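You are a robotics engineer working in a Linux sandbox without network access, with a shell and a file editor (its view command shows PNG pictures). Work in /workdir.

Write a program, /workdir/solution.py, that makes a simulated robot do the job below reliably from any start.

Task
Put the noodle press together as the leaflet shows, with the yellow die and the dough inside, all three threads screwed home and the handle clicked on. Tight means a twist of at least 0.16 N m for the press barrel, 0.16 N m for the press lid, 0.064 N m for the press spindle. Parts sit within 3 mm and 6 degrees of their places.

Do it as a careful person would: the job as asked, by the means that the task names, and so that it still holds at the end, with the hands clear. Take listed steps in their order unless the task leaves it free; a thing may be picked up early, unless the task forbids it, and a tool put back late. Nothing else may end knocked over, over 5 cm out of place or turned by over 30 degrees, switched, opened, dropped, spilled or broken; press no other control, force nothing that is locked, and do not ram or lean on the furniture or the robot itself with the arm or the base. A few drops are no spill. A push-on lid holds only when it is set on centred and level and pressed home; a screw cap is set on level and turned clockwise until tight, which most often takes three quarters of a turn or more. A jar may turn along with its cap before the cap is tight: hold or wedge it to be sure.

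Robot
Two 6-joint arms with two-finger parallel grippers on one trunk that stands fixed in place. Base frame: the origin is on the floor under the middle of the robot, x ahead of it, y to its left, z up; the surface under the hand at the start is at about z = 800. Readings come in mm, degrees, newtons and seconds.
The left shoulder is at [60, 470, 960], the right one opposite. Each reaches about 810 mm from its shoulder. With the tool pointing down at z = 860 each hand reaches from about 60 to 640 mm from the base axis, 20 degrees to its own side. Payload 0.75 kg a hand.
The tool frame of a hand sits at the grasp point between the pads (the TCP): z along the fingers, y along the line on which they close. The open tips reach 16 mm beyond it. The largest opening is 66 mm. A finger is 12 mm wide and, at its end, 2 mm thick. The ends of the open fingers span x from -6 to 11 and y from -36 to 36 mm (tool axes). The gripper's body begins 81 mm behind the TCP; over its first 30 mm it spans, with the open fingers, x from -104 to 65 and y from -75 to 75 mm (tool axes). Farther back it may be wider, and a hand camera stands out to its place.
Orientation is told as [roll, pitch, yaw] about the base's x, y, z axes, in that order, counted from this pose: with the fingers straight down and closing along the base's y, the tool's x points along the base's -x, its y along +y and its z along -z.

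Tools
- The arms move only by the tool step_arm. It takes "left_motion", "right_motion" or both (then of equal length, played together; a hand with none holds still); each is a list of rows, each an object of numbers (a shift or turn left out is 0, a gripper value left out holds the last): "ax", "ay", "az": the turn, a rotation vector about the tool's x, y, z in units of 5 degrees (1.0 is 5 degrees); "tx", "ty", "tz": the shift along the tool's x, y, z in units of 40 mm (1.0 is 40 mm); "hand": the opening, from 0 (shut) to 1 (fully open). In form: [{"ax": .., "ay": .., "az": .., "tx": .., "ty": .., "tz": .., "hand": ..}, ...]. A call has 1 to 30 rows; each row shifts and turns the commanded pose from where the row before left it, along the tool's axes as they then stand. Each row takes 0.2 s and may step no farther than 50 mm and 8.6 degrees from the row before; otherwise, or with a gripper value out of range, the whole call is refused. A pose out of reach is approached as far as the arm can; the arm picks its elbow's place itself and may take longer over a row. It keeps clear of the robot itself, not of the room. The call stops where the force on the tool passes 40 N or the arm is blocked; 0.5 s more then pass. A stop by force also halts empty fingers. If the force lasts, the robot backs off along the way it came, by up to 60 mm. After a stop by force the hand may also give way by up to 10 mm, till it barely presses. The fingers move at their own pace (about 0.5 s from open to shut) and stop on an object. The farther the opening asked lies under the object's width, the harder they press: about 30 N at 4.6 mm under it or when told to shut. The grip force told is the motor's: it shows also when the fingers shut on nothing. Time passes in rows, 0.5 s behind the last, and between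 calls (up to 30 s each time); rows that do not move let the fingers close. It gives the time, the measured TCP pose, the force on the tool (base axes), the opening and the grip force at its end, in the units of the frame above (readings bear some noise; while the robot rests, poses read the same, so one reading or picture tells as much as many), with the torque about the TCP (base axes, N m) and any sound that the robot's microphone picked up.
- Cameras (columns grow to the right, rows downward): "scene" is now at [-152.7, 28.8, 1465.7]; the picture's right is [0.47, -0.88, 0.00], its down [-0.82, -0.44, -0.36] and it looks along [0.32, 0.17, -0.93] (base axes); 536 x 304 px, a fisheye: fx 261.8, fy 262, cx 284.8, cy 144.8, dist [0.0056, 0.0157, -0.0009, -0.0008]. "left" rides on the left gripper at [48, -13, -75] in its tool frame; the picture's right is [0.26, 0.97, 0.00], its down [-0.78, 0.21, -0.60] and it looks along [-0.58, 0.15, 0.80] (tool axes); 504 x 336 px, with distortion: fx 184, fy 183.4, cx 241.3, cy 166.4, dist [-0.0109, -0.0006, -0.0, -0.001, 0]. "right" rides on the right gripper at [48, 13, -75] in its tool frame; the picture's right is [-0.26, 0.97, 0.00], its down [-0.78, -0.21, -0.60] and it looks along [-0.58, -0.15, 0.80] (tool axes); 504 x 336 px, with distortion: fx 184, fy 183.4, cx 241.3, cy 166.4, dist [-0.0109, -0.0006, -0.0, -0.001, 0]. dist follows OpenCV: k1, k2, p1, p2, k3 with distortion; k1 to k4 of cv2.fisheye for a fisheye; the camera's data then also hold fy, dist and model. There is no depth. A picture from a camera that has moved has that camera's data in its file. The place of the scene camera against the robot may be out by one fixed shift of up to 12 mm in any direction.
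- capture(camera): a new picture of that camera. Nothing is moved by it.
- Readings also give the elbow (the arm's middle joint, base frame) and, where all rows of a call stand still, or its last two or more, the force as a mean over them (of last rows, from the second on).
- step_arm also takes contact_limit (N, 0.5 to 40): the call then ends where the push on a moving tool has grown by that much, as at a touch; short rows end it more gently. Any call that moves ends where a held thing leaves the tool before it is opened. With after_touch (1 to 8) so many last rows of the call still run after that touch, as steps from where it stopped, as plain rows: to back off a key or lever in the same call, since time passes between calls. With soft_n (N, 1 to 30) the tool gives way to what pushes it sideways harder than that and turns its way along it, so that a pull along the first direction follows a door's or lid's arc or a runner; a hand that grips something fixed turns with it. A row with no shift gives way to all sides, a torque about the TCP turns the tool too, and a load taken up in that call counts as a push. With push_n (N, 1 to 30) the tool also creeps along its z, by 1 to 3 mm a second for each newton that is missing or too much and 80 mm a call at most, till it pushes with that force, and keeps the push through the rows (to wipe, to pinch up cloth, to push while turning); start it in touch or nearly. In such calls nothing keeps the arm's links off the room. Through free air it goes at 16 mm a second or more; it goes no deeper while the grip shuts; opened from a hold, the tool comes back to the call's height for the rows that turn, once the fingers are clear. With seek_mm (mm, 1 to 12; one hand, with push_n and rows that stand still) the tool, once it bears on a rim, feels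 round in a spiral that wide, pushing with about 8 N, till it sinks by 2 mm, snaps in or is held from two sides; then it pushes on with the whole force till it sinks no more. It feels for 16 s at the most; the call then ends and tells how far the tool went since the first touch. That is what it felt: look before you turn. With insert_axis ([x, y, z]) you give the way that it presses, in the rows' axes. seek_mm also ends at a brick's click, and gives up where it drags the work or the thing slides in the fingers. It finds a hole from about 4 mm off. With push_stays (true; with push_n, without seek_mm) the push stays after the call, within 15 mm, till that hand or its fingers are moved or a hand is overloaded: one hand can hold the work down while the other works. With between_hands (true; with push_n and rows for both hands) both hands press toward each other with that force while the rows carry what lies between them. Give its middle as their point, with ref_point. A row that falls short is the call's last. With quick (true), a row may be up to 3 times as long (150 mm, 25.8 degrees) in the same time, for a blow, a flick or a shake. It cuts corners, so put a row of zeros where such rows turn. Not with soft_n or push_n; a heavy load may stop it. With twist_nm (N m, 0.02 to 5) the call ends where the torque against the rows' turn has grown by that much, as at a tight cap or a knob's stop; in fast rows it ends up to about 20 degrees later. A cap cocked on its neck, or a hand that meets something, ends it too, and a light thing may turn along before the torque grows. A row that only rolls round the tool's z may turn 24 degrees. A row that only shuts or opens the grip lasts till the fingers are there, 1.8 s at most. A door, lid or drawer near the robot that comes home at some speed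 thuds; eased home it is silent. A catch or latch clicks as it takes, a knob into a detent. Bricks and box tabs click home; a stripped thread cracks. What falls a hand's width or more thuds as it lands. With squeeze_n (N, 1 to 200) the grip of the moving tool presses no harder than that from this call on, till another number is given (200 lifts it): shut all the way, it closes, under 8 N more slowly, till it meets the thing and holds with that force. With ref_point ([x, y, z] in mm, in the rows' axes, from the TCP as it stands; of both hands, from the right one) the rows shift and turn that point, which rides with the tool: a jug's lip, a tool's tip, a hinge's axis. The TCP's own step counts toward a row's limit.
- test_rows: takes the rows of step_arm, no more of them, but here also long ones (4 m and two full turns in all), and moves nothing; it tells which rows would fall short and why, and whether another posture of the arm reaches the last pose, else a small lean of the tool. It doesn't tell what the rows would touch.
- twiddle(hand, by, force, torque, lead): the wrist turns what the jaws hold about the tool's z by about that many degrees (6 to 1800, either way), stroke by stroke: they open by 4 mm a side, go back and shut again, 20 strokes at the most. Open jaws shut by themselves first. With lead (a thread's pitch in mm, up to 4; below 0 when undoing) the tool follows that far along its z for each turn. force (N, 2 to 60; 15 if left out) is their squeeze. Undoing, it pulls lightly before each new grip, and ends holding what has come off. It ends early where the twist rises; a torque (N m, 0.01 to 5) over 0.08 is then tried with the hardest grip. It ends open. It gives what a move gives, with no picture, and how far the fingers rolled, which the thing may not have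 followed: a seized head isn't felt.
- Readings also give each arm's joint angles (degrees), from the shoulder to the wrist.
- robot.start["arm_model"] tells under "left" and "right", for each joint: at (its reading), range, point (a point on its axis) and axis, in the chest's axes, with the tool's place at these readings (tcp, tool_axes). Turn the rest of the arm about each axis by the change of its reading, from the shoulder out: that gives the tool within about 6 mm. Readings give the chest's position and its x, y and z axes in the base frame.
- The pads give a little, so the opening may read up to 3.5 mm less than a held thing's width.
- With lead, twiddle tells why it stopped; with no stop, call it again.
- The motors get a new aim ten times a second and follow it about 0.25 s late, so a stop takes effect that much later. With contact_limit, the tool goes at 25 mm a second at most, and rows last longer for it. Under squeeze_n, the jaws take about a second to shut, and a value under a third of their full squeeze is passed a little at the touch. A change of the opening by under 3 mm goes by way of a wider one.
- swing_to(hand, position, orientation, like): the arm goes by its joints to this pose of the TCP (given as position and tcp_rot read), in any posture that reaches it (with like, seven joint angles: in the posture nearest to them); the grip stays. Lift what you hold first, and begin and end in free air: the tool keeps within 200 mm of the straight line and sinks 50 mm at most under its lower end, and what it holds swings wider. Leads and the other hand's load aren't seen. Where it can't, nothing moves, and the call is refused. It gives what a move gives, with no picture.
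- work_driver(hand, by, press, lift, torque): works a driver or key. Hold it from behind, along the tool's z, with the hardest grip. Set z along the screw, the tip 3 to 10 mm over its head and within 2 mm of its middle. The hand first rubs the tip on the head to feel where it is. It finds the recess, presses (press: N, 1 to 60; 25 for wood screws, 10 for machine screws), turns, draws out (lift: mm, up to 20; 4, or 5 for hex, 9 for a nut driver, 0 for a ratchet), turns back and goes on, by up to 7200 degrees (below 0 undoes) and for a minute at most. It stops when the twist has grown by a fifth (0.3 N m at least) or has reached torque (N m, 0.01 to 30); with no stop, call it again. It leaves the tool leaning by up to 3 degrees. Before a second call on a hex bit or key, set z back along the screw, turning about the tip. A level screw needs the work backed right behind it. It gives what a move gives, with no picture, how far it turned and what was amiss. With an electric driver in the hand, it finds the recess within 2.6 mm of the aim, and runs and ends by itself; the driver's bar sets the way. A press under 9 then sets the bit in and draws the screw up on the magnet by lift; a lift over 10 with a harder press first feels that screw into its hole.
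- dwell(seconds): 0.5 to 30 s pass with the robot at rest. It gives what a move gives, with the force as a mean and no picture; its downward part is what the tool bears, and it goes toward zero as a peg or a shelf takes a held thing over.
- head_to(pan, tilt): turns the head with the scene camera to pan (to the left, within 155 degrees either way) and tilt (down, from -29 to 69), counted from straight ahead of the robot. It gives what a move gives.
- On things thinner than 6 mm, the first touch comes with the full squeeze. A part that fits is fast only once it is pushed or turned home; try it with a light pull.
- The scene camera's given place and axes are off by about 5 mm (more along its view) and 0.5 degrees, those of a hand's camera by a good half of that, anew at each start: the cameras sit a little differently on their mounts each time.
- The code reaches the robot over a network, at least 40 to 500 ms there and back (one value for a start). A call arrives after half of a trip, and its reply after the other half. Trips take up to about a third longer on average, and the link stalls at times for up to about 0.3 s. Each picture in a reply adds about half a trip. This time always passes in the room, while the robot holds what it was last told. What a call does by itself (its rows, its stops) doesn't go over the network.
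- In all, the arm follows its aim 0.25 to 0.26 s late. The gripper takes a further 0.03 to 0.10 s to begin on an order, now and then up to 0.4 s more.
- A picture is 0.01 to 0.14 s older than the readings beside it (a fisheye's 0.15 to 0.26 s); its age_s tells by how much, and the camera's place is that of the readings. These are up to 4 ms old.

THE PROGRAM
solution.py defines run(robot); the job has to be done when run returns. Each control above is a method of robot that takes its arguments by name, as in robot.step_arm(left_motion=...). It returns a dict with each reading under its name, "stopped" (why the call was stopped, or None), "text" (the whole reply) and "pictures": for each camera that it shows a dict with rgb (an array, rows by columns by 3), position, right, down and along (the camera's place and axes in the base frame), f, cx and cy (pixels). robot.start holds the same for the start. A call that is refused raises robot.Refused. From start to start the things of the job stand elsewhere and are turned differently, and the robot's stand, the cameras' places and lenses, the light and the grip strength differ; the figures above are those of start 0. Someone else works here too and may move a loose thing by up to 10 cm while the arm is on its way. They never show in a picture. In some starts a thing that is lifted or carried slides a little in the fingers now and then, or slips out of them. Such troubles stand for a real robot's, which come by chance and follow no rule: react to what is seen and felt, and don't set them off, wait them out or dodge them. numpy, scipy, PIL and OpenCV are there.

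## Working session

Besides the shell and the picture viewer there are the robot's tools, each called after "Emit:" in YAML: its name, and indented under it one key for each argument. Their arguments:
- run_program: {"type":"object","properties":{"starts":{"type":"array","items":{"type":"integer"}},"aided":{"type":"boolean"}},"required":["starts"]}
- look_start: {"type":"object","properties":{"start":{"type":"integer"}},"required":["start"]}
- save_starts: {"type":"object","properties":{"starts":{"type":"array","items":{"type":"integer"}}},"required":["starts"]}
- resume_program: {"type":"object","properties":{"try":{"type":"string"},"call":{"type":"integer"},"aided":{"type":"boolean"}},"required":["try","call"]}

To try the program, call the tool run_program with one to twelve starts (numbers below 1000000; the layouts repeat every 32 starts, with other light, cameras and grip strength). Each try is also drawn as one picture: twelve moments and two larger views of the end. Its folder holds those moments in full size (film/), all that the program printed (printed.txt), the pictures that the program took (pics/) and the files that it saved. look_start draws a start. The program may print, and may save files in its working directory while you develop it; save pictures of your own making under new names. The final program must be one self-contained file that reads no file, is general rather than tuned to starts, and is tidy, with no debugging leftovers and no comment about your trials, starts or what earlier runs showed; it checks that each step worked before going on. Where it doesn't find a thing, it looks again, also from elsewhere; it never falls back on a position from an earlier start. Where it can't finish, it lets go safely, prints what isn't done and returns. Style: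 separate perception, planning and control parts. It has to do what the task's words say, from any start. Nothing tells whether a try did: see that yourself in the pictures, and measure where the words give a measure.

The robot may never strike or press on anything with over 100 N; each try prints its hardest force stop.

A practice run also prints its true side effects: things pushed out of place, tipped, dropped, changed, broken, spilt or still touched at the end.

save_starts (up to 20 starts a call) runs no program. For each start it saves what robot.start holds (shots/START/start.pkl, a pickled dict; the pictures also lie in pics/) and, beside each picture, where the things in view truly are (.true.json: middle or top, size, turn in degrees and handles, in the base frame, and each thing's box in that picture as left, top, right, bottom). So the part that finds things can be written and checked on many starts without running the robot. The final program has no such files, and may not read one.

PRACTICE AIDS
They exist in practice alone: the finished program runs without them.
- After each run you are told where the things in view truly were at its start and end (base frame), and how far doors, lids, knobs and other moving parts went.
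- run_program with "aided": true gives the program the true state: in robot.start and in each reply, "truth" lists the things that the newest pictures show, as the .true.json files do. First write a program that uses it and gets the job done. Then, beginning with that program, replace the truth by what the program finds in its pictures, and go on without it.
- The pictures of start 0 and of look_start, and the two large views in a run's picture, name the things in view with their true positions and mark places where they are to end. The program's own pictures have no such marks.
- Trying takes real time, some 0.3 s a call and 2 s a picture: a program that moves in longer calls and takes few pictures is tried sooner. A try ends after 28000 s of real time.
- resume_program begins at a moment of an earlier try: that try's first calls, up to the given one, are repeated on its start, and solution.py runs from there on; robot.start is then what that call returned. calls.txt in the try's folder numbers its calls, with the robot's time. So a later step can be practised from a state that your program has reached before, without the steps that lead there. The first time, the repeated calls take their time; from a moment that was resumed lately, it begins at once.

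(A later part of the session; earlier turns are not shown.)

```bash
cd /workdir; cat src/e_planning.py
```

```text
# ======================================================================================
# Planning
# ======================================================================================

PLENTY = 40.0       # clearances beyond this are not told apart
STROKE = 252.0      # how far the wrist turns in one go
STANDOFF = 45.0     # from how far back a part is approached


@lru_cache(maxsize=None)
def gripper_skin(opening):
    """Points on the gripper in the tool's frame, densest at the fingertips."""
    blades = fingers(opening)
    tips = np.vstack([blade.skin(4) for blade in blades[::2]])
    return np.vstack([tips[tips[:, 2] > -8]] + [blade.skin(13) for blade in blades] + [part.skin(26) for part in PALM])


def clearance(points, solids):
    """For each point, how far it is from the solids."""
    gaps = np.full(len(points), 2 * PLENTY)
    low, high = points.min(0), points.max(0)
    for solid in solids:
        middle, radius = solid.ball
        if norm(middle - np.clip(middle, low, high)) < radius + 2 * PLENTY:
            near = ((points - middle) ** 2).sum(1) < (radius + 2 * PLENTY) ** 2
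            gaps[near] = np.minimum(gaps[near], solid.distance(points[near]))
    return gaps


def aimed(bearing, lean, spin=0.0):
    """The orientation of a tool that points down, leans towards a bearing and is rolled about itself."""
    return turn(Z, bearing) @ turn(Y, -lean) @ DOWN @ turn(Z, spin)


def cheapest(options, surcharge):
    """Of (cost, option) pairs, the best once a surcharge is added that is slow to work out."""
    best = (np.inf, None)
    for cost, option in sorted(options, key=lambda pair: pair[0]):
        if cost >= best[0]:
            break
        best = min(best, (cost + surcharge(option), option), key=lambda pair: pair[0])
    return best


class Reach:
    """Tells where one arm can go, and by which way."""
    FOREARM = 32.0
    LEVERS = np.array([7, 9, 7, 5.4, 5.4, 5.4])     # mm at the tool for each degree of a joint
    FIELD = np.array([1.25, 0.87])      # half the picture's width and height, over the focal length
    SIGHT = unit([-0.31, 0, 0.95])      # in the tool's frame: the camera looks this way over the fingertips

    def __init__(self, side, calibration):
        self.side, self.calibration, self.arm = side, calibration, calibration.arms[side]

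    def joints(self, tool):
        q = self.calibration.joints(self.side, tool)
        return q if q is not None and self.arm.room(q) > 2 else None

    def strain(self, q):
        """How poorly the arm is placed for fine work: stretched, near a joint's end or with a straight wrist."""
        return (2.0 * ramp(q[2] - self.arm.crank, 50, 12) ** 2 + 1.5 * ramp(self.arm.room(q), 12, 0) ** 2
                + 2.0 * ramp(abs(q[4]), 28, 5) ** 2 + (q[3] / 90) ** 2 + 0.2 * (q[5] / 180) ** 2)

    def effort(self, *tools):
        """The greatest strain on a short way through those poses."""
        postures = []
        for tool in tools:
            postures.append(self.joints(tool))
            if postures[-1] is None or np.abs(postures[-1] - postures[0]).max() > 45:
                return np.inf
        return max(self.strain(q) for q in postures)

    def gap(self, q, opening, obstacles, load=None):
        """The clearance of the forearm, the gripper and its load (points in the tool's frame)."""
        elbow, wrist, tool = self.arm.links(q + self.calibration.errors(self.side, q))
        skin = gripper_skin(2 * round(opening / 2))
        points = apply(tool, skin if load is None else np.vstack([skin, load]))
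        return min(clearance(points, obstacles + TRUNK).min(), PLENTY,
                   clearance(np.linspace(elbow, wrist, 8), obstacles).min() - self.FOREARM)

    def crowding(self, tool, opening, things, floor):
        """The cost of working that near to the things and the floor; farther from the tips, more room is needed."""
        skin, q = gripper_skin(2 * round(opening / 2)), self.joints(tool)
        if q is None:
            return np.inf
        points = apply(tool, skin)
        needed = 1.5 + 0.09 * np.linalg.norm(skin[:, ::2] - PINCH[:3:2, 3], axis=1)
        aside, above = clearance(points, things + TRUNK), points[:, 2] - floor(points)
        elbow, wrist, _ = self.arm.links(q + self.calibration.errors(self.side, q))
        forearm = np.linspace(elbow, wrist, 8)
        arm = min(clearance(forearm, things + TRUNK).min(), forearm[:, 2].min() - COUNTER - 28) - self.FOREARM - 12
        share = (np.minimum(aside, above) / needed).min()
        if share < 0.3 or arm < 0:
            return np.inf
        aside, above = min((aside - needed).min(), arm), above - needed
        return (1.5 * ramp(aside, 14, 0) ** 2 + 0.6 * ramp(above[skin[:, 2] < -20].min(), 20, 0) + ramp(above.min(), 3, 0)
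                + (share < 1) * (3 + 8 * (1 - share)))

    def sight(self, tool, points, screens):
        """The share of the points that the hand's camera has in its picture, not hidden by the screens."""
        camera = tool @ self.calibration.mounts[self.side]
        own = apply(inv(camera), points)
        seen = (np.abs(own[:, :2]) < own[:, 2:] * self.FIELD).all(1)
        return np.mean(seen & (np.min([solid.entry(camera[:3, 3], points) for solid in screens], 0) > 1))

    def between(self, start, goal, pace, eased=False):
        """Joint readings from start (left out) to goal, no joint moving the tool by much more than pace in each.

        An eased way begins and ends gently: the shoulder is slower off the mark than the elbow, which makes the hand dip.
        """
        travel = norm(self.arm.forward(goal)[:3, 3] - self.arm.forward(start)[:3, 3])
        count = int(np.ceil(max((np.abs(goal - start) * self.LEVERS).max() / pace, travel / pace, 1))) + 2 * eased
        speeds = np.minimum(np.arange(1, count + 1) / 4, np.arange(count, 0, -1) / 2).clip(0, 1) if eased else np.ones(count)
        return list(start + np.outer(np.cumsum(speeds) / speeds.sum(), goal - start))

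    def raised(self, q, height, drawn):
        """Readings with the tool lifted to a height, and drawn in towards the shoulder at least that far."""
        tool = self.calibration.tool(self.side, q)
        inward = unit((self.arm.shoulder - tool[:3, 3]) * [1, 1, 0])
        for further in (0, 15, 30, 60, 100, 150):
            lifted = self.joints(pose(inward * (drawn + further) + Z * max(height - tool[2, 3], 0)) @ tool)
            if lifted is not None and np.abs(lifted - q)[3:].max() < 90:
                return lifted
        return None

    def route(self, start, goal, opening, obstacles, load=None, margin=25.0):
        """Corner postures of the lowest way to the goal that keeps the margin, else of the clearest; or None."""
        ends = [self.calibration.tool(self.side, q)[:3, 3] for q in (start, goal)]
        end_gaps = [self.gap(q, opening, obstacles, load) for q in (start, goal)]

        def spare(corners, beat):
            least = np.inf
            for a, b in zip([start] + corners, corners):
                for q in self.between(a, b, 25):
                    place = self.calibration.tool(self.side, q)[:3, 3]
                    wanted = min([margin] + [gap - 3 + 0.15 * norm(place - end) for gap, end in zip(end_gaps, ends)])
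                    least = min(least, self.gap(q, opening, obstacles, load) - wanted)
                    if least < beat:
                        return least
            return least

        top = max(end[2] for end in ends)
        options = [[goal]]
        for drawn, height in product((0, 90), top + np.array([0, 40, 90, 150, 230])):
            up, down = self.raised(start, height, drawn), self.raised(goal, height, drawn)
            lift, sink = (self.raised(q, min(height, end[2] + 90), 0) for q, end in zip((start, goal), ends))
            options.append([lift, up, down, sink, goal] if drawn else [up, down, goal])
        best, most = None, -0.6 * margin
        for corners in options:
            corners = [q for q in corners if q is not None]
            if (least := spare(corners, most)) > most:
                best, most = corners, least
                if most >= 0:
                    break
        return best

    def viewpoints(self, target, distance, obstacles, screens, start, earlier=(), slant=33.0):
        """Postures from which the camera sees the target, the best first; earlier lines of sight are shunned."""
        bearing = heading(target - self.arm.shoulder)
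        around = target + 12 * np.array([X, -X, Y, -Y])
        options = []
        for swung, lean, spin in product((0, -30, 30, -60, 60), (-15, 0, 15, 30, 45, 60), (0, -50, 50, -100, 100, -150, 150)):
            tool = aimed(bearing + swung, lean, spin)
            sight = tool[:3, :3] @ self.SIGHT
            eye = target - sight * distance
            tool[:3, 3] = eye - tool[:3, :3] @ self.calibration.mounts[self.side][:3, 3]
            q = self.joints(tool)
            if q is not None:
                alike = sum(4 * ramp(angle_between(sight, other), 50, 0) ** 2 for other in earlier)
                hidden = np.mean(np.min([solid.entry(eye, around) for solid in screens] + [np.ones(4)], 0) < 0.9)
                cost = ((angle_between(sight, -Z) - slant) / 18) ** 2 + np.abs(q - start).max() / 150
                options.append((cost + alike + 12 * hidden + 0.5 * self.strain(q), q))
        for _, q in sorted(options, key=lambda option: option[0]):
            if self.gap(q, MAX_OPENING, obstacles) > 22:
                yield q


@dataclass
class Grasp:
    """A planned pick: the part's pose is turned about its axis so that the grip applies as it stands."""
    side: str
    where: np.ndarray
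    grip: Grip

    @property
    def tool(self):
        return self.where @ self.grip.tool

    @property
    def opening(self):
        return min(MAX_OPENING, self.grip.width + 18)


@lru_cache(maxsize=None)
def fits_round(part, grip):
    """Whether the fingers can get to a grip and close on it without meeting the part elsewhere."""
    widths = (grip.width + 2, (grip.width + min(MAX_OPENING, grip.width + 18)) / 2, min(MAX_OPENING, grip.width + 18))
    ways = [(0, width) for width in widths] + [(back, widths[-1]) for back in (8, 16, 28)]
    return all(clearance(apply(grip.tool @ shift(z=-back), gripper_skin(2 * round(width / 2))), part.solids).min() > 0.3
               for back, width in ways)


class Planner:
    """Chooses grasps, the way a part is set on or put down, and the place for the press."""
    TURNS = [turn(Z, angle) for angle in range(0, 360, 15)]

    def __init__(self, scene, reaches):
        self.scene, self.reaches = scene, reaches
        self.blocked = []       # tool poses that the hand did not get to
        self.relayed = []       # parts that were put down, and where

    def grasp(self, part, further):
        """The best grasp on a loose part and its cost; further(side, grip) is the cost of what follows."""
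        where, things = self.scene.places[part], self.scene.things(part)
        if part is not HANDLE:
            where = where @ turn(Z, heading(where[2]))
        ends = [where] + [part.upended(where)] * (part is DOUGH)
        spins = self.TURNS[::12] if part is HANDLE else self.TURNS
        further = lru_cache(maxsize=None)(further)
        options = []
        for side, end, spin, grip in product(self.reaches, ends, spins, part.grips):
            grasp = Grasp(side, end @ spin, grip)
            tool = grasp.tool
            askew = abs(tool[2, 1])
            if tool[2, 2] > -0.3 or askew > 0.72 or not fits_round(part, grip):
                continue
            effort = self.reaches[side].effort(tool, tool @ shift(z=-STANDOFF), shift(z=20) @ tool)
            shunned = sum(3 for other in self.blocked
                          if norm(other[:3, 3] - tool[:3, 3]) < 25 and abs(other[:3, 1] @ tool[:3, 1]) > 0.85)
            options.append((grip.cost + 0.6 * effort + 3 * askew + 4 * ramp(askew, 0.4, 0.7) + shunned, grasp))

        def surcharge(grasp):
            cost = 0.0
            for back, wider, excused in ((0, 0, 0), (20, 0, 3), (STANDOFF, 12, 3)):
                if np.isfinite(cost):
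                    cost = max(cost, self.reaches[grasp.side].crowding(
                        grasp.tool @ shift(z=-back), min(grasp.opening + wider, MAX_OPENING), things,
                        lambda points: self.scene.ground.floor(points, part, where)) - excused)
            return cost + further(grasp.side, grasp.grip) if np.isfinite(cost) else cost

        return cheapest(options, surcharge)

    def standoff(self, grasp):
        """How far back along the tool's axis an approach begins: well clear of the things, if the arm reaches that far."""
        tools = {back: grasp.tool @ shift(z=-back) for back in (8, 20, 28, 35, STANDOFF, 60, 75)}
        backs = [back for back, tool in tools.items() if self.reaches[grasp.side].joints(tool) is not None]
        skin, things = gripper_skin(2 * round(grasp.opening / 2)), self.scene.things()
        return max(backs, key=lambda back: (back >= STANDOFF, min(clearance(apply(tools[back], skin), things).min(), 22)), default=0)

    def placing(self, side, part, tool, width, goals, above, drawback=lambda where: 0.0):
        """The cost and the best of the goal poses, turned about the vertical, for a part held by that tool pose."""
        reach, things = self.reaches[side], self.scene.things(part)

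        def surcharge(where):
            if part is HANDLE and clearance(apply(where, part.skin[::4]), things + TRUNK).min() < 12 and where[2, 3] < COUNTER + 50:
                return np.inf
            return drawback(where) + reach.crowding(where @ tool, min(width + 8, MAX_OPENING), things,
                                                    lambda points: COUNTER + BOARD * (self.scene.ground.room(points, 1000) < 4))

        @lru_cache(maxsize=None)
        def best_turn(index):
            turned = [about(part.middle(goals[index][1]), spin) @ goals[index][1] for spin in self.TURNS]
            return cheapest([(reach.effort(shift(z=above) @ where @ tool, where @ tool, where @ tool @ shift(z=-20)), where)
                             for where in turned], surcharge)

        cost, index = cheapest([(cost, index) for index, (cost, _) in enumerate(goals)], lambda index: best_turn(index)[0])
        return cost, None if index is None else best_turn(index)[1]

    def sight(self, side, tool, opening, carried):
        """How much of the stand a hand's camera sees past its fingers and the solids that it carries."""
        stand = self.scene.stand
        tower = [solid for part, where in self.scene.fitted.items() for solid in placed(part.solids, stand @ where)]
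        return self.reaches[side].sight(tool, apply(stand, PLATE_RIM), placed(fingers(opening) + carried, tool) + tower)

    def outlooks(self, side, tool, opening, load):
        """Poses at or near a tool's pose from which the camera sees much of the stand, the best first."""
        reach, options = self.reaches[side], []
        for way in [0 * Z] + [np.r_[far * bearing, up] for far, up, bearing in product((70, 140), (20, 70), COMPASS)]:
            sight = self.sight(side, pose(way) @ tool, opening, load.solids if load else [])
            options.append((3 * ramp(sight, 0.45, 0) + norm(way) / 200, way))
        for _, way in sorted(options, key=lambda option: option[0]):
            q = reach.joints(pose(way) @ tool)
            if q is not None and (not way.any() or reach.gap(q, opening, self.scene.obstacles(), load and load.skin) > 20):
                yield pose(way) @ tool

    def setting_on(self, side, step, tool, width):
        """The cost and the pose for setting a held part on: the camera should see the stand, and the handle lie along it."""
        stand, carried = self.scene.stand, placed(step.part.solids, inv(tool))
        level = step.rim - 4 if step.part is PISTON else max(step.rest, step.rim - 22)

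        def drawback(where):
            sight = self.sight(side, shift(z=step.hover - level) @ where @ tool, width, carried)
            if sight < 0.1 and (where @ tool @ self.reaches[side].calibration.mounts[side])[2, 2] > -0.2:
                return np.inf
            across = step.part is HANDLE and abs(where[:3, 0] @ stand[:3, 1]) > 0.1
            return 3 * ramp(sight, 0.5, 0.2) + 4 * ramp(sight, 0.2, 0.1) + 3 * across + 0.7 * (side == "right")

        return self.placing(side, step.part, tool, width, [(0, stand @ shift(z=level))], step.hover - level, drawback)

    def lowest_level(self, step, where, tool, width):
        """How deep a part can be brought before the fingers, about to open, come near the press."""
        points = apply(inv(self.scene.stand) @ where @ tool, gripper_skin(2 * round(min(width + 5, MAX_OPENING) / 2)))
        level = step.rim - 4
        while level > step.rest and clearance(points + Z * (level - 1 + COUNTER - where[2, 3]), self.scene.landmark()).min() > 1.5:
            level -= 1
        return max(level, step.rest)

    def direct(self, step):
        """The best grasp with which a part can be set on at once, and its cost."""
        return self.grasp(step.part, lambda side, grip: self.setting_on(side, step, grip.tool, grip.width)[0])

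    def rests(self, part):
        """Level spots from which the left hand can take a part well, with their costs."""
        ground, things, reach = self.scene.ground, self.scene.things(part), self.reaches["left"]
        radius = max(18, *(solid.radius for solid in part.solids))
        spots = ground.level_spots(radius + 4)
        spots = spots[np.linalg.norm((spots - reach.arm.shoulder)[:, :2], axis=1) < 720]
        free = np.min([clearance(spots + Z * height, things) for height in (5, 35, 66)], 0) - radius
        options = []
        for spot, gap in zip(spots[free > 15], free[free > 15]):
            level, bearing = part.grips[0].tool[2, 3], heading(spot - reach.arm.shoulder)
            tools = {lean: pose(spot + Z * level, aimed(bearing, lean)) for lean in (0, 20, 40)}
            cost = min(0.6 * reach.effort(tool, tool @ shift(z=-STANDOFF)) + lean / 20 for lean, tool in tools.items())
            cost += ramp(gap, 55, 15) + ramp(spot[0] - ground.edge, 110, 35) + norm(spot - self.scene.stand[:3, 3]) / 500
            options.append((cost + sum(4 for other, used in self.relayed if other is part and norm(used - spot) < 45), spot))
        chosen = []
        for cost, spot in sorted(options, key=lambda option: option[0]):
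            if np.isfinite(cost) and all(norm(spot - other) > 45 for _, other in chosen):
                chosen.append((cost, spot))
        return chosen

    def onward(self, step):
        """What it costs at best to take a part from where it is put down and set it on, and a function for what a pose adds."""
        part, things = step.part, self.scene.things(step.part)
        ways = [(grip.cost + self.setting_on(side, step, grip.tool, grip.width)[0], (reach, grip))
                for (side, reach), grip in product(self.reaches.items(), part.grips[:5])]
        least = min(12, *(cost for cost, _ in ways))

        def fetching(reach, grip, seats):
            tools = [seat @ grip.tool for seat in seats]
            return cheapest([(0.6 * reach.effort(tool, tool @ shift(z=-STANDOFF)), tool) for tool in tools],
                            lambda tool: reach.crowding(tool, min(grip.width + 18, MAX_OPENING), things, lambda points: COUNTER))[0]

        @lru_cache(maxsize=None)
        def taking(x, y, bearing):
            seats = [shift(x, y, COUNTER) @ turn(Z, bearing) @ spin for spin in self.TURNS[::12 if part is HANDLE else 2]]
            return cheapest(ways, lambda way: fetching(*way, seats))[0]

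        def more(where):
            bearing = 15 * round(heading(where[:3, 0]) / 15) % 180 * (part is HANDLE)
            return min(6, taking(*np.round(part.middle(where)[:2]), bearing) - least) if tilt(where) < 60 else 6

        return least, more

    def putting_down(self, side, part, tool, width, rests, drawback):
        """The cost and the pose for putting a held part down: upright if it can be, else tipped or on its side."""
        across = unit(tool[:3, 1] * [1, 1, 0])
        spans = [norm(spot - self.reaches[side].arm.shoulder) for _, spot in rests]
        rests = sorted([(cost + 2 * ramp(span, 600, 760), spot) for (cost, spot), span in zip(rests, spans) if span < 760],
                       key=lambda rest: rest[0])
        tipping = np.degrees(np.arctan2(np.hypot(*part.skin[part.skin[:, 2] < 1, :2].T).max(), part.height / 2))
        goals = []
        for angle in (0, 15, -15, 30, -30, 45, -45, 90, -90, 135, -135, 180):
            posture = turn(across, angle) @ shift(z=-part.height / 2)
            posture = shift(z=-part.lowest(posture)) @ posture
            cost = abs(angle) / 12 if abs(angle) < tipping - 8 else 0 if abs(angle) == 90 else 9
            if -0.3 > (posture @ tool)[2, 2]:
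                goals += [(cost + more, pose(spot) @ posture) for more, spot in rests[:14 if angle == 0 else 4]]
        return self.placing(side, part, tool, width, goals, 30, drawback)

    def relay(self, step):
        """The best grasp for bringing a part to a better place, and the cost of the whole way."""
        part, rests, (least, more) = step.part, self.rests(step.part), self.onward(step)
        cost, grasp = self.grasp(part, lambda side, grip: self.putting_down(side, part, grip.tool, grip.width, rests, more)[0])
        return cost + least, grasp

    def fetching(self, step):
        """The cost, the grasp to take a part with, and whether it is set on with that grasp or put down first."""
        cost, grasp = self.direct(step)
        if cost > 3.5:
            roundabout, detour = self.relay(step)
            if roundabout + 1 < cost:
                return roundabout + 1, detour, False
        return cost, grasp, True

    def resting_place(self, side, load):
        """Where to put a held part down; failing a better place, where it was picked up."""
        step = next(step for step in STEPS if step.part is load.part)
        _, where = self.putting_down(side, load.part, inv(load.pose), load.width, self.rests(load.part), self.onward(step)[1])
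        return load.origin if where is None else where

    def turning(self, part, plain):
        """The grasp for turning a part on the press from above, with the wrist wound back, or None.

        A slight lean spares a stretched arm.
        """
        reach = self.reaches["left"]
        seat = self.scene.stand @ shift(z=self.scene.fitted[part][2, 3])
        upright = pose(plain.tool[2, 3] * Z, plain.tool)
        sideways = np.cross(unit((seat[:3, 3] - reach.arm.shoulder) * [1, 1, 0]), Z) @ seat[:3, :3]
        options = []
        for lean, spin in product((0, 2, 4, 6), self.TURNS):
            leaning = about(apply(upright, PINCH[2, 3] * Z), rot(sideways * lean))
            grasp = Grasp("left", seat, Grip(leaning @ spin @ upright, plain.width, 0))
            q = reach.joints(grasp.tool)
            if q is not None and abs(reach.arm.mirror * q[5] + STROKE / 2) < 9:
                options.append((0.25 * lean, grasp))
        return cheapest(options, lambda grasp: reach.effort(grasp.tool, shift(z=8) @ grasp.tool))[1]

    def pressing(self, top):
        """The cost, and the hand and its pose, for pressing on a spot with the shut fingertips."""
        options = []
        for (side, reach), lean, spin in product(self.reaches.items(), (0, 10, 20, 30, 40), (0, 90, -90)):
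            tool = pose(top[:3, 3], aimed(heading(top[:3, 3] - reach.arm.shoulder), lean, spin)) @ shift(-3, 0, -17)
            options.append((reach.effort(tool, shift(z=35) @ tool) + lean / 30 + 0.5 * (side == "right"), (side, tool)))
        return min(options, key=lambda option: option[0])

    def site_cost(self, places):
        """How poorly the arms can work on a press that stands at those places."""
        spans = {}
        for side, step, lean in (("left", STEPS[-2], 0), ("right", STEPS[-1], 50)):
            arm, tool = self.reaches[side].arm, step.part.grips[0].tool
            ahead = np.linalg.norm(places[..., :2] - arm.shoulder[:2], axis=-1) - arm.hand * np.sin(np.radians(lean))
            up = COUNTER + step.rim + tool[2, 3] + arm.hand * np.cos(np.radians(lean)) - arm.shoulder[2]
            spans[side] = np.hypot(ahead, up) - arm.upper - arm.fore
        return (2.5 * ramp(spans["left"], -50, -5) ** 2 + 10 * ramp(spans["left"], -5, 100)
                + 1.5 * ramp(spans["right"], -45, -5) ** 2 + 4 * ramp(places[..., 0], 290, 240))

    def dragging(self, handhold):
        """A grasp on the press and a free way to slide it to where the arms work clearly better on it, or None."""
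        stand, ground, others = self.scene.stand, self.scene.ground, self.scene.others(*self.scene.fitted)
        ways = np.array(tiles((-180, 60), (-60, 220), 5, 0))
        costs = self.site_cost(stand[:3, 3] + ways) - self.site_cost(stand[:3, 3]) + np.linalg.norm(ways, axis=1) / 200
        ways, costs = ways[costs < -1.5], costs[costs < -1.5]
        feet = STAND.skin[STAND.skin[:, 2] < 1]
        overhang = 22.0 * (np.abs(feet[:, 1]) > 40)
        feet, skin = apply(stand, feet), apply(stand, STAND.skin[::2])
        shares = np.linspace(0, 1, 9)
        rooms = ground.room(feet + shares[:, None, None, None] * ways[:, None], overhang).min(2)
        free = (rooms >= np.minimum(rooms[0], 6)).all(0)
        costs += ramp(ground.room(feet + ways[:, None]).min(1), 8, -16)
        outline = box(-85, 85, -72, 72, 0, 300).moved(stand)
        loose = np.vstack([apply(where, part.skin[::3]) for part, where in self.scene.places.items()] + [0 * Z])

        @lru_cache(maxsize=None)
        def best_grasp(index):
            gaps = [clearance(skin + share * ways[index], others).min() for share in shares]
            apart, apart_now = (outline.distance(loose - way).min() for way in (ways[index], 0))
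            if min(gaps) < min(gaps[0], 8) or apart < min(apart_now, 15):
                return np.inf, None
            options = []
            for (side, reach), spin, grip in product(self.reaches.items(), self.TURNS[::2], HANDHOLDS[handhold]):
                grasp = Grasp(side, stand @ spin, grip)
                effort = reach.effort(grasp.tool, grasp.tool @ shift(z=-STANDOFF), pose(1.2 * ways[index]) @ grasp.tool)
                options.append((0.3 * (grip.cost + effort) + 1.5 * ramp(apart, 45, 15), grasp))
            return cheapest(options, lambda grasp: 0.3 * sum(
                self.reaches[grasp.side].crowding(pose(way) @ grasp.tool, grasp.opening, others, lambda points: COUNTER)
                for way in (0 * Z, ways[index])))

        cost, index = cheapest(list(zip(costs[free], np.flatnonzero(free))), lambda index: best_grasp(index)[0])
        return (best_grasp(index)[1], ways[index]) if cost < -0.5 else None
```

```bash
cd /workdir; cat src/f_control.py
```

```text
# ======================================================================================
# Control
# ======================================================================================

def told_tool(reply, side):
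    turned = Rotation.from_euler("xyz", reply[side + "_tcp_rot"], degrees=True).as_matrix()
    return pose(reply[side + "_position"], turned @ DOWN[:3, :3])


def row(step):
    return dict(zip(("tx", "ty", "tz", "ax", "ay", "az"), map(float, np.r_[step[:3] / 40, step[3:] / 5])))


STILL = {"tz": 0.0}


class Trouble(Exception):
    """Something went wrong that another attempt may mend."""


@dataclass
class Load:
    """A part in a hand."""
    part: Part
    pose: np.ndarray        # in the tool's frame
    width: float
    origin: np.ndarray      # where it was picked up

    @property
    def solids(self):
        return placed(self.part.solids, self.pose)

    @property
    def skin(self):
        return apply(self.pose, self.part.skin[::3])


class Hand:
    """Moves one arm to true poses, allowing for the calibration and for the friction of the joints."""
    FRICTION = np.array([0.12, 0.58, 0.42, 0.14, 0.24, 0.08])
    SAG = np.array([0, -0.5, 0.2, 0, 0, 0])

    def __init__(self, robot, side, arm, calibration):
        self.robot, self.side, self.arm, self.calibration = robot, side, arm, calibration
        self.reach = Reach(side, calibration)
        self.band = self.FRICTION.copy()
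        self.wound = np.zeros(6)        # where each joint is in its dead band, from -1 to 1
        self.load = None
        self.snapped = False            # whether a catch was heard to take
        self.read(robot.start)
        self.touch = self.q             # the readings at which it last bore on something

    def read(self, reply):
        self.reply = reply
        self.q = self.sharpened(np.delete(reply[self.side + "_joint angles"], 2), told_tool(reply, self.side))
        self.opening = reply[self.side + "_opening"]
        self.force = np.array(reply[self.side + "_ft_force"])
        self.torque = np.array(reply[self.side + "_ft_torque"])
        self.snapped |= "snap" in str(reply.get("heard"))
        return reply

    def sharpened(self, q, tool):
        """Joint angles near q that agree with the tool's pose, which is told more finely."""
        scale = np.array([1, 1, 1, 2, 2, 2])
        here = self.arm.forward(q)
        jacobian = np.array([offset(here, self.arm.forward(q + 0.01 * e)) * scale for e in np.eye(6)]).T / 0.01
        return q + np.linalg.solve(jacobian.T @ jacobian + 0.3 * np.eye(6), jacobian.T @ (offset(here, tool) * scale))

    @property
    def tool(self):
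        return self.calibration.tool(self.side, self.q)

    def call(self, rows, **options):
        return self.read(self.robot.step_arm(**{self.side + "_motion": rows}, **options))

    def follow(self, path, rest=0, opening=None, **options):
        """Runs through a list of joint readings; False if the arm was stopped on the way."""
        begin, wound = self.q, self.wound
        previous, rows = begin, []
        aim = self.arm.forward(begin + self.SAG + self.band * wound)
        for q in path:
            change = q - previous
            wound = np.where(np.abs(change) > 0.02, np.sign(change), wound)
            goal = self.arm.forward(q + self.SAG + self.band * wound)
            step = offset(aim, goal)
            count = int(np.ceil(max(norm(step[:3]) / 49, norm(step[3:]) / 8.4, 1e-9)))
            for k in range(count):
                part = offset(aim, goal) / (count - k)
                rows.append(row(part))
                aim = nudge(aim, part)
            previous = q
        rows += [STILL] * rest
        if opening is not None:
            rows[0] = dict(rows[0], hand=float(opening / MAX_OPENING))
        for first in range(0, len(rows), 30):
            reply = self.call(rows[first:first + 30], **options)
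            if reply["stopped"] or any("out of reach" in key for key in reply):
                self.wound = np.zeros(6)
                return False
        self.note_lag(begin, path[-1], wound)
        return True

    def note_lag(self, begin, goal, wound):
        """Joints that moved are at the edge of their dead band; the others are somewhere inside it."""
        moved, swung = self.q - begin, np.abs(wound - self.wound)
        if np.abs(moved).max() < 8:
            beyond = np.clip((self.q - goal) * wound, -0.4, 0.4) + 0.03
            self.band = np.clip(self.band - 0.12 * beyond * swung, 0.3 * self.FRICTION, 2 * self.FRICTION)
        inside = np.clip(wound + (goal - self.q) / self.band, -1, 1)
        self.wound = np.where((np.abs(moved) > 0.05) & (moved * wound > 0), wound, inside)

    def line(self, goal, pace=30.0, turn_pace=6.0):
        """Joint readings along the straight way to a true pose, or None if it leaves the arm's reach."""
        start = self.tool
        step = offset(start, goal)
        count = int(np.ceil(max(norm(step[:3]) / pace, norm(step[3:]) / turn_pace, 1e-9)))
        path = [self.calibration.joints(self.side, nudge(start, step * (k + 1) / count)) for k in range(count)]
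        return None if any(q is None for q in path) else path

    def slide(self, goal, pace=30.0, **options):
        path = self.line(goal, pace)
        return path is not None and self.follow(path, **options)

    def feel(self, goal, force):
        """Moves to a pose unless it meets something; the joints' friction also stops it, so each stop is put to the test."""
        ahead = unit((goal - self.tool)[:3, 3])
        for _ in range(8):
            if self.slide(goal, 3, contact_limit=force) or (left := (goal - self.tool)[:3, 3]) @ ahead < 2:
                return True
            if self.bears(4 * unit(left)):
                break
        return False

    def bears(self, way):
        """Whether the hand fails to follow a short way further; if so, the strain is taken off again."""
        start = self.tool
        self.slide(pose(way) @ start, 4)
        if (self.tool - start)[:3, 3] @ unit(way) > 1.2:
            return False
        self.touch = self.q
        self.call([row(np.r_[-way @ start[:3, :3], 0, 0, 0])])
        return True

    def approach(self, goal, slack=4.5):
        """Glides in along the tool's axis in ever shorter legs; False if it ends more than slack short of the goal."""
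        back = -offset(goal, self.tool)[2]
        free = all(self.slide(goal @ shift(z=-gap), 12) for gap in (back - 12, 25) if gap >= 25)
        for gap in (10, 3, 0):
            free = free and self.feel(goal @ shift(z=-gap), 6)
        for _ in range(3):
            if (there := (np.abs(offset(goal, self.tool)[:3]) < [4, 5, slack]).all()) or not free:
                break
            self.slide(goal, 3, contact_limit=8)
        return there

    def drag(self, way):
        """Slides what the hand holds along the counter, and then lets the arm's spring relax; gives how far it went."""
        start, asked = self.tool[:3, 3], np.zeros(3)
        for _ in range(4):
            left = (start + way - self.tool[:3, 3]) * [1, 1, 0]
            if norm(left) < 4:
                break
            if not self.slide(pose(left) @ self.tool, 8, rest=1):
                return self.tool[:3, 3] - start
            asked += left
        went = (self.tool[:3, 3] - start) * [1, 1, 0]
        self.slide(pose(went - asked) @ self.tool, 8, rest=1)
        return went

    def withdraw(self, way):
        """Backs off along a way (in the base frame), as far as the arm reaches."""
        for share in (1, 0.75, 0.5, 0.25):
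            if self.reach.joints(pose(share * way) @ self.tool) is not None:
                return self.slide(pose(share * way) @ self.tool, 15, rest=1)
        return False

    def press(self, force, rows=2, **options):
        """Pushes straight down with that force."""
        self.call([STILL] * rows, push_n=force, insert_axis=(-self.tool[2, :3]).tolist(), **options)
        self.wound = np.zeros(6)
        return self.reply

    def roll(self, angle, pace=23.0, pitch=0.0, **options):
        """Turns the wrist, clockwise as seen from behind, and follows a thread of that pitch; gives how far it turned."""
        before, count = self.q[5], max(1, int(np.ceil(abs(angle) / pace - 1e-6)))
        if self.call([row(np.array([0, 0, pitch / 360, 0, 0, 1]) * angle / count)] * count, **options)["stopped"]:
            self.wound = np.zeros(6)
        return self.arm.mirror * (self.q[5] - before)

    def travel(self, corners, pace=40.0):
        """Moves by the joints through those postures; False if the arm was stopped or did not get there."""
        path = []
        for a, b in zip([self.q] + corners, corners):
            if np.abs(b - a).max() > 0.01:
                path += self.reach.between(a, b, pace, eased=True)
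        if path and not self.follow(path, rest=1):
            return False
        if np.abs(self.q - corners[-1]).max() > 20:
            goal = self.arm.forward(corners[-1] + self.SAG)
            turned = Rotation.from_matrix(goal[:3, :3] @ DOWN[:3, :3].T).as_euler("xyz", degrees=True)
            try:
                self.read(self.robot.swing_to(hand=self.side, position=goal[:3, 3].tolist(), orientation=turned.tolist(),
                                              like=np.insert(corners[-1], 2, 0).tolist()))
            except self.robot.Refused:
                return False
            self.wound = np.zeros(6)
        return np.abs(self.q - corners[-1]).max() <= 20

    def open_to(self, width, **options):
        return self.call([{"hand": float(np.clip(width / MAX_OPENING, 0, 1))}], **options)

    def look(self):
        picture = self.robot.capture(camera=self.side)["pictures"][self.side]
        self.q = self.sharpened(self.q, told_pose(picture) @ inv(self.calibration.mounts[self.side]))
        return View(picture, self.calibration.camera(self.side, self.q), placed(fingers(self.opening), self.tool))


class Body:
    """Brings the arms where they are wanted, one at a time, and uses their cameras to keep the scene true."""
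    SIDES = {"right": -1, "left": 1}
    FIRST_VIEWS = {"left": ((290, 30), (230, 35), (200, 20), (200, 45), (200, 30)),
                   "right": ((300, 45), (240, 45), (220, 35), (220, 55), (220, 45))}

    def __init__(self, robot):
        self.robot = robot
        reply = robot.dwell(seconds=1)
        arms = {side: Arm(side, robot.start) for side in self.SIDES}
        pictures = {side: robot.capture(camera=side)["pictures"][side] for side in self.SIDES}
        mounts = {side: inv(told_tool(reply, side)) @ told_pose(pictures[side]) for side in self.SIDES}
        self.calibration = Calibration(arms, mounts)
        for side in self.SIDES:
            self.calibration.set_mount(side, *fit_mount([(pictures[side], reply[side + "_opening"])], mounts[side]))
        self.hands = {side: Hand(robot, side, arms[side], self.calibration) for side in self.SIDES}
        self.scene = Scene(self.calibration)
        self.out = set(self.SIDES)      # the arms that are not parked
        self.head_shift = np.eye(4)

    def go(self, hand, q):
        """Travels to a posture round the things; False if there is no way."""
        load = hand.load and hand.load.skin
        corners = q is not None and hand.reach.route(hand.q, q, hand.opening, self.scene.obstacles(), load)
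        if corners and not hand.travel(corners):
            raise Trouble("the arm was stopped on its way")
        return bool(corners)

    def reach(self, hand, tool):
        if not self.go(hand, hand.reach.joints(tool)):
            raise Trouble("there is no way for the arm")

    def park(self, but=None):
        for side in sorted(self.out - {but}):
            self.reach(self.hands[side], pose((270, 470 * self.SIDES[side], 1130), DOWN))
            self.out.remove(side)

    def hand(self, side):
        """The hand of that side, once the other is out of its way."""
        self.park(but=side)
        self.out.add(side)
        return self.hands[side]

    def busy_hand(self):
        """The hand that holds something, else the one that is out."""
        return self.hand(max(self.SIDES, key=lambda side: (self.hands[side].load is not None, side in self.out, side == "left")))

    def head_view(self, pan=8):
        self.park()
        self.robot.head_to(pan=pan, tilt=46)
        self.robot.dwell(seconds=0.5)
        picture = self.robot.capture(camera="scene")["pictures"]["scene"]
        return View(picture, self.head_shift @ told_pose(picture))

    def view(self, hand, target, distance, slant=33.0, earlier=(), screens=()):
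        """A view of a point, from another side than the earlier views; None if the hand gets to no such place."""
        sights = [unit(target - view.eye) for view in earlier]
        postures = hand.reach.viewpoints(target, distance, self.scene.obstacles(), list(screens), hand.q, sights, slant)
        return hand.look() if any(self.go(hand, q) for q in islice(postures, 4)) else None

    def overview(self, hand):
        """Views of the hand's half of the counter from high up, with the readings at which they were taken."""
        shots = []
        for y, lean in ((420, -10), (420, 22), (170, 22), (170, -10)):
            if self.go(hand, hand.reach.joints(pose((290, y * self.SIDES[hand.side], 1140), aimed(0, lean)))):
                shots.append((hand.look(), hand.q))
        return shots

    def sight_press(self, hand, view):
        """Finds the press in a hand's newest view and corrects the calibration by it.

        Gives its fit; if it is not found, that is the known pose with no score.
        """
        calibration = self.calibration
        fit = self.scene.find_press(view, placed(hand.load.solids, hand.tool) if hand.load else [])
        seen = inv(view.camera) @ fit.pose
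        if fit.score < STAND.sure:
            return Fit(self.scene.stand)
        if not calibration.observe(hand.side, hand.q, seen, fit.information):
            if fit.score < STAND.sure + 0.1 or fit.share < 0.3:
                return Fit(self.scene.stand)
            calibration.set_stand(fit.pose, 8, 4)
            calibration.loosen_arm(hand.side, 0.3)
            calibration.observe(hand.side, hand.q, seen, fit.information)
        view.move(calibration.camera(hand.side, hand.q))
        return Fit(calibration.weighed(view.camera @ seen, fit.information), fit.score)

    def find_stand(self):
        """Looks for the stand with the head's camera; gives the view that shows it."""
        for pan in (8, -15, 30):
            head = self.head_view(pan)
            stand = find_large(head, STAND, tiles((200, 650), (-300, 600), 150, COUNTER), 75)
            if stand.score > STAND.sure - 0.1:
                self.calibration.set_stand(stand.pose, 10, 4)
                return head
        raise Trouble("the stand is not to be seen")

    def calibrate(self, hand):
        """Views the stand from several sides; gives the views with their readings."""
        shots, sightings = [], 0
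        for distance, slant in self.FIRST_VIEWS[hand.side] * 2:
            view = self.view(hand, apply(self.scene.stand, 70 * Z), distance, slant, [view for view, _ in shots])
            if view is not None:
                shots.append((view, hand.q))
                sightings += self.sight_press(hand, view).score > 0
            if sightings == 5:
                return shots
        if sightings < 2:
            raise Trouble(f"the {hand.side} hand's camera does not find the stand")
        return shots

    def survey(self):
        """Finds the stand, calibrates the arms on it, maps the counter and finds the things on it."""
        scene, head = self.scene, self.find_stand()
        first = scene.stand[:3, 3]
        leaflet = find_large(head, LEAFLET, tiles((400, 800), (200, 700), 100, COUNTER), 50, scene.things())
        if leaflet.score > LEAFLET.sure:
            scene.places[LEAFLET] = leaflet.pose
        shots = {side: self.overview(self.hand(side)) + self.calibrate(self.hands[side]) for side in self.SIDES}
        for side in self.SIDES:
            for view, q in shots[side]:
                view.move(self.calibration.camera(side, q))
        views = [view for side in self.SIDES for view, _ in shots[side]]
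        if norm(scene.stand[:3, 3] - first) < 28:
            self.head_shift = pose(scene.stand[:3, 3] - first)
            head.move(self.head_shift @ head.camera)
            scene.places = {part: self.head_shift @ where for part, where in scene.places.items()}
        scene.ground = Ground(views, scene.things(), scene.stand)
        wide = [view for side in self.SIDES for view, _ in shots[side][:4]]
        scene.take_stock(PARTS, [head] + wide, [head] + views)
        scene.take_stock([HOLDER], [head], [head] + views)

    def search(self, part):
        """Looks for a part all over the counter, and brings the map up to date."""
        views = [self.head_view()] + [view for side in self.SIDES for view, _ in self.overview(self.hand(side))]
        self.scene.take_stock([part], views, views)
        self.scene.ground.renew(Ground(views[1:], self.scene.things(), self.scene.stand))
        if part not in self.scene.places:
            raise Trouble(f"the {part.name} is not to be seen")

    def inspect(self, hand, part):
        """Looks closely at a loose part from two sides; gives the views, or None if it is not where it was."""
        scene, views = self.scene, []
        where = scene.places[part]
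        middle, screens = part.middle(where), scene.things(part)
        for distance in (230, 180):
            views += filter(None, [self.view(hand, middle, distance, earlier=views, screens=screens)])
        if not views:
            raise Trouble(f"the camera does not get near the {part.name}")
        fit = examine(part, views, np.r_[middle[:2], max(part.lowest(where), COUNTER)], 60, screens, guesses=[where])
        if fit.score > part.sure and scene.possible(part, fit.pose):
            scene.places[part] = settled(part, fit.pose, views, screens)
            return views if norm(part.middle(fit.pose) - middle) < 35 else None
        del scene.places[part]
        return None
```

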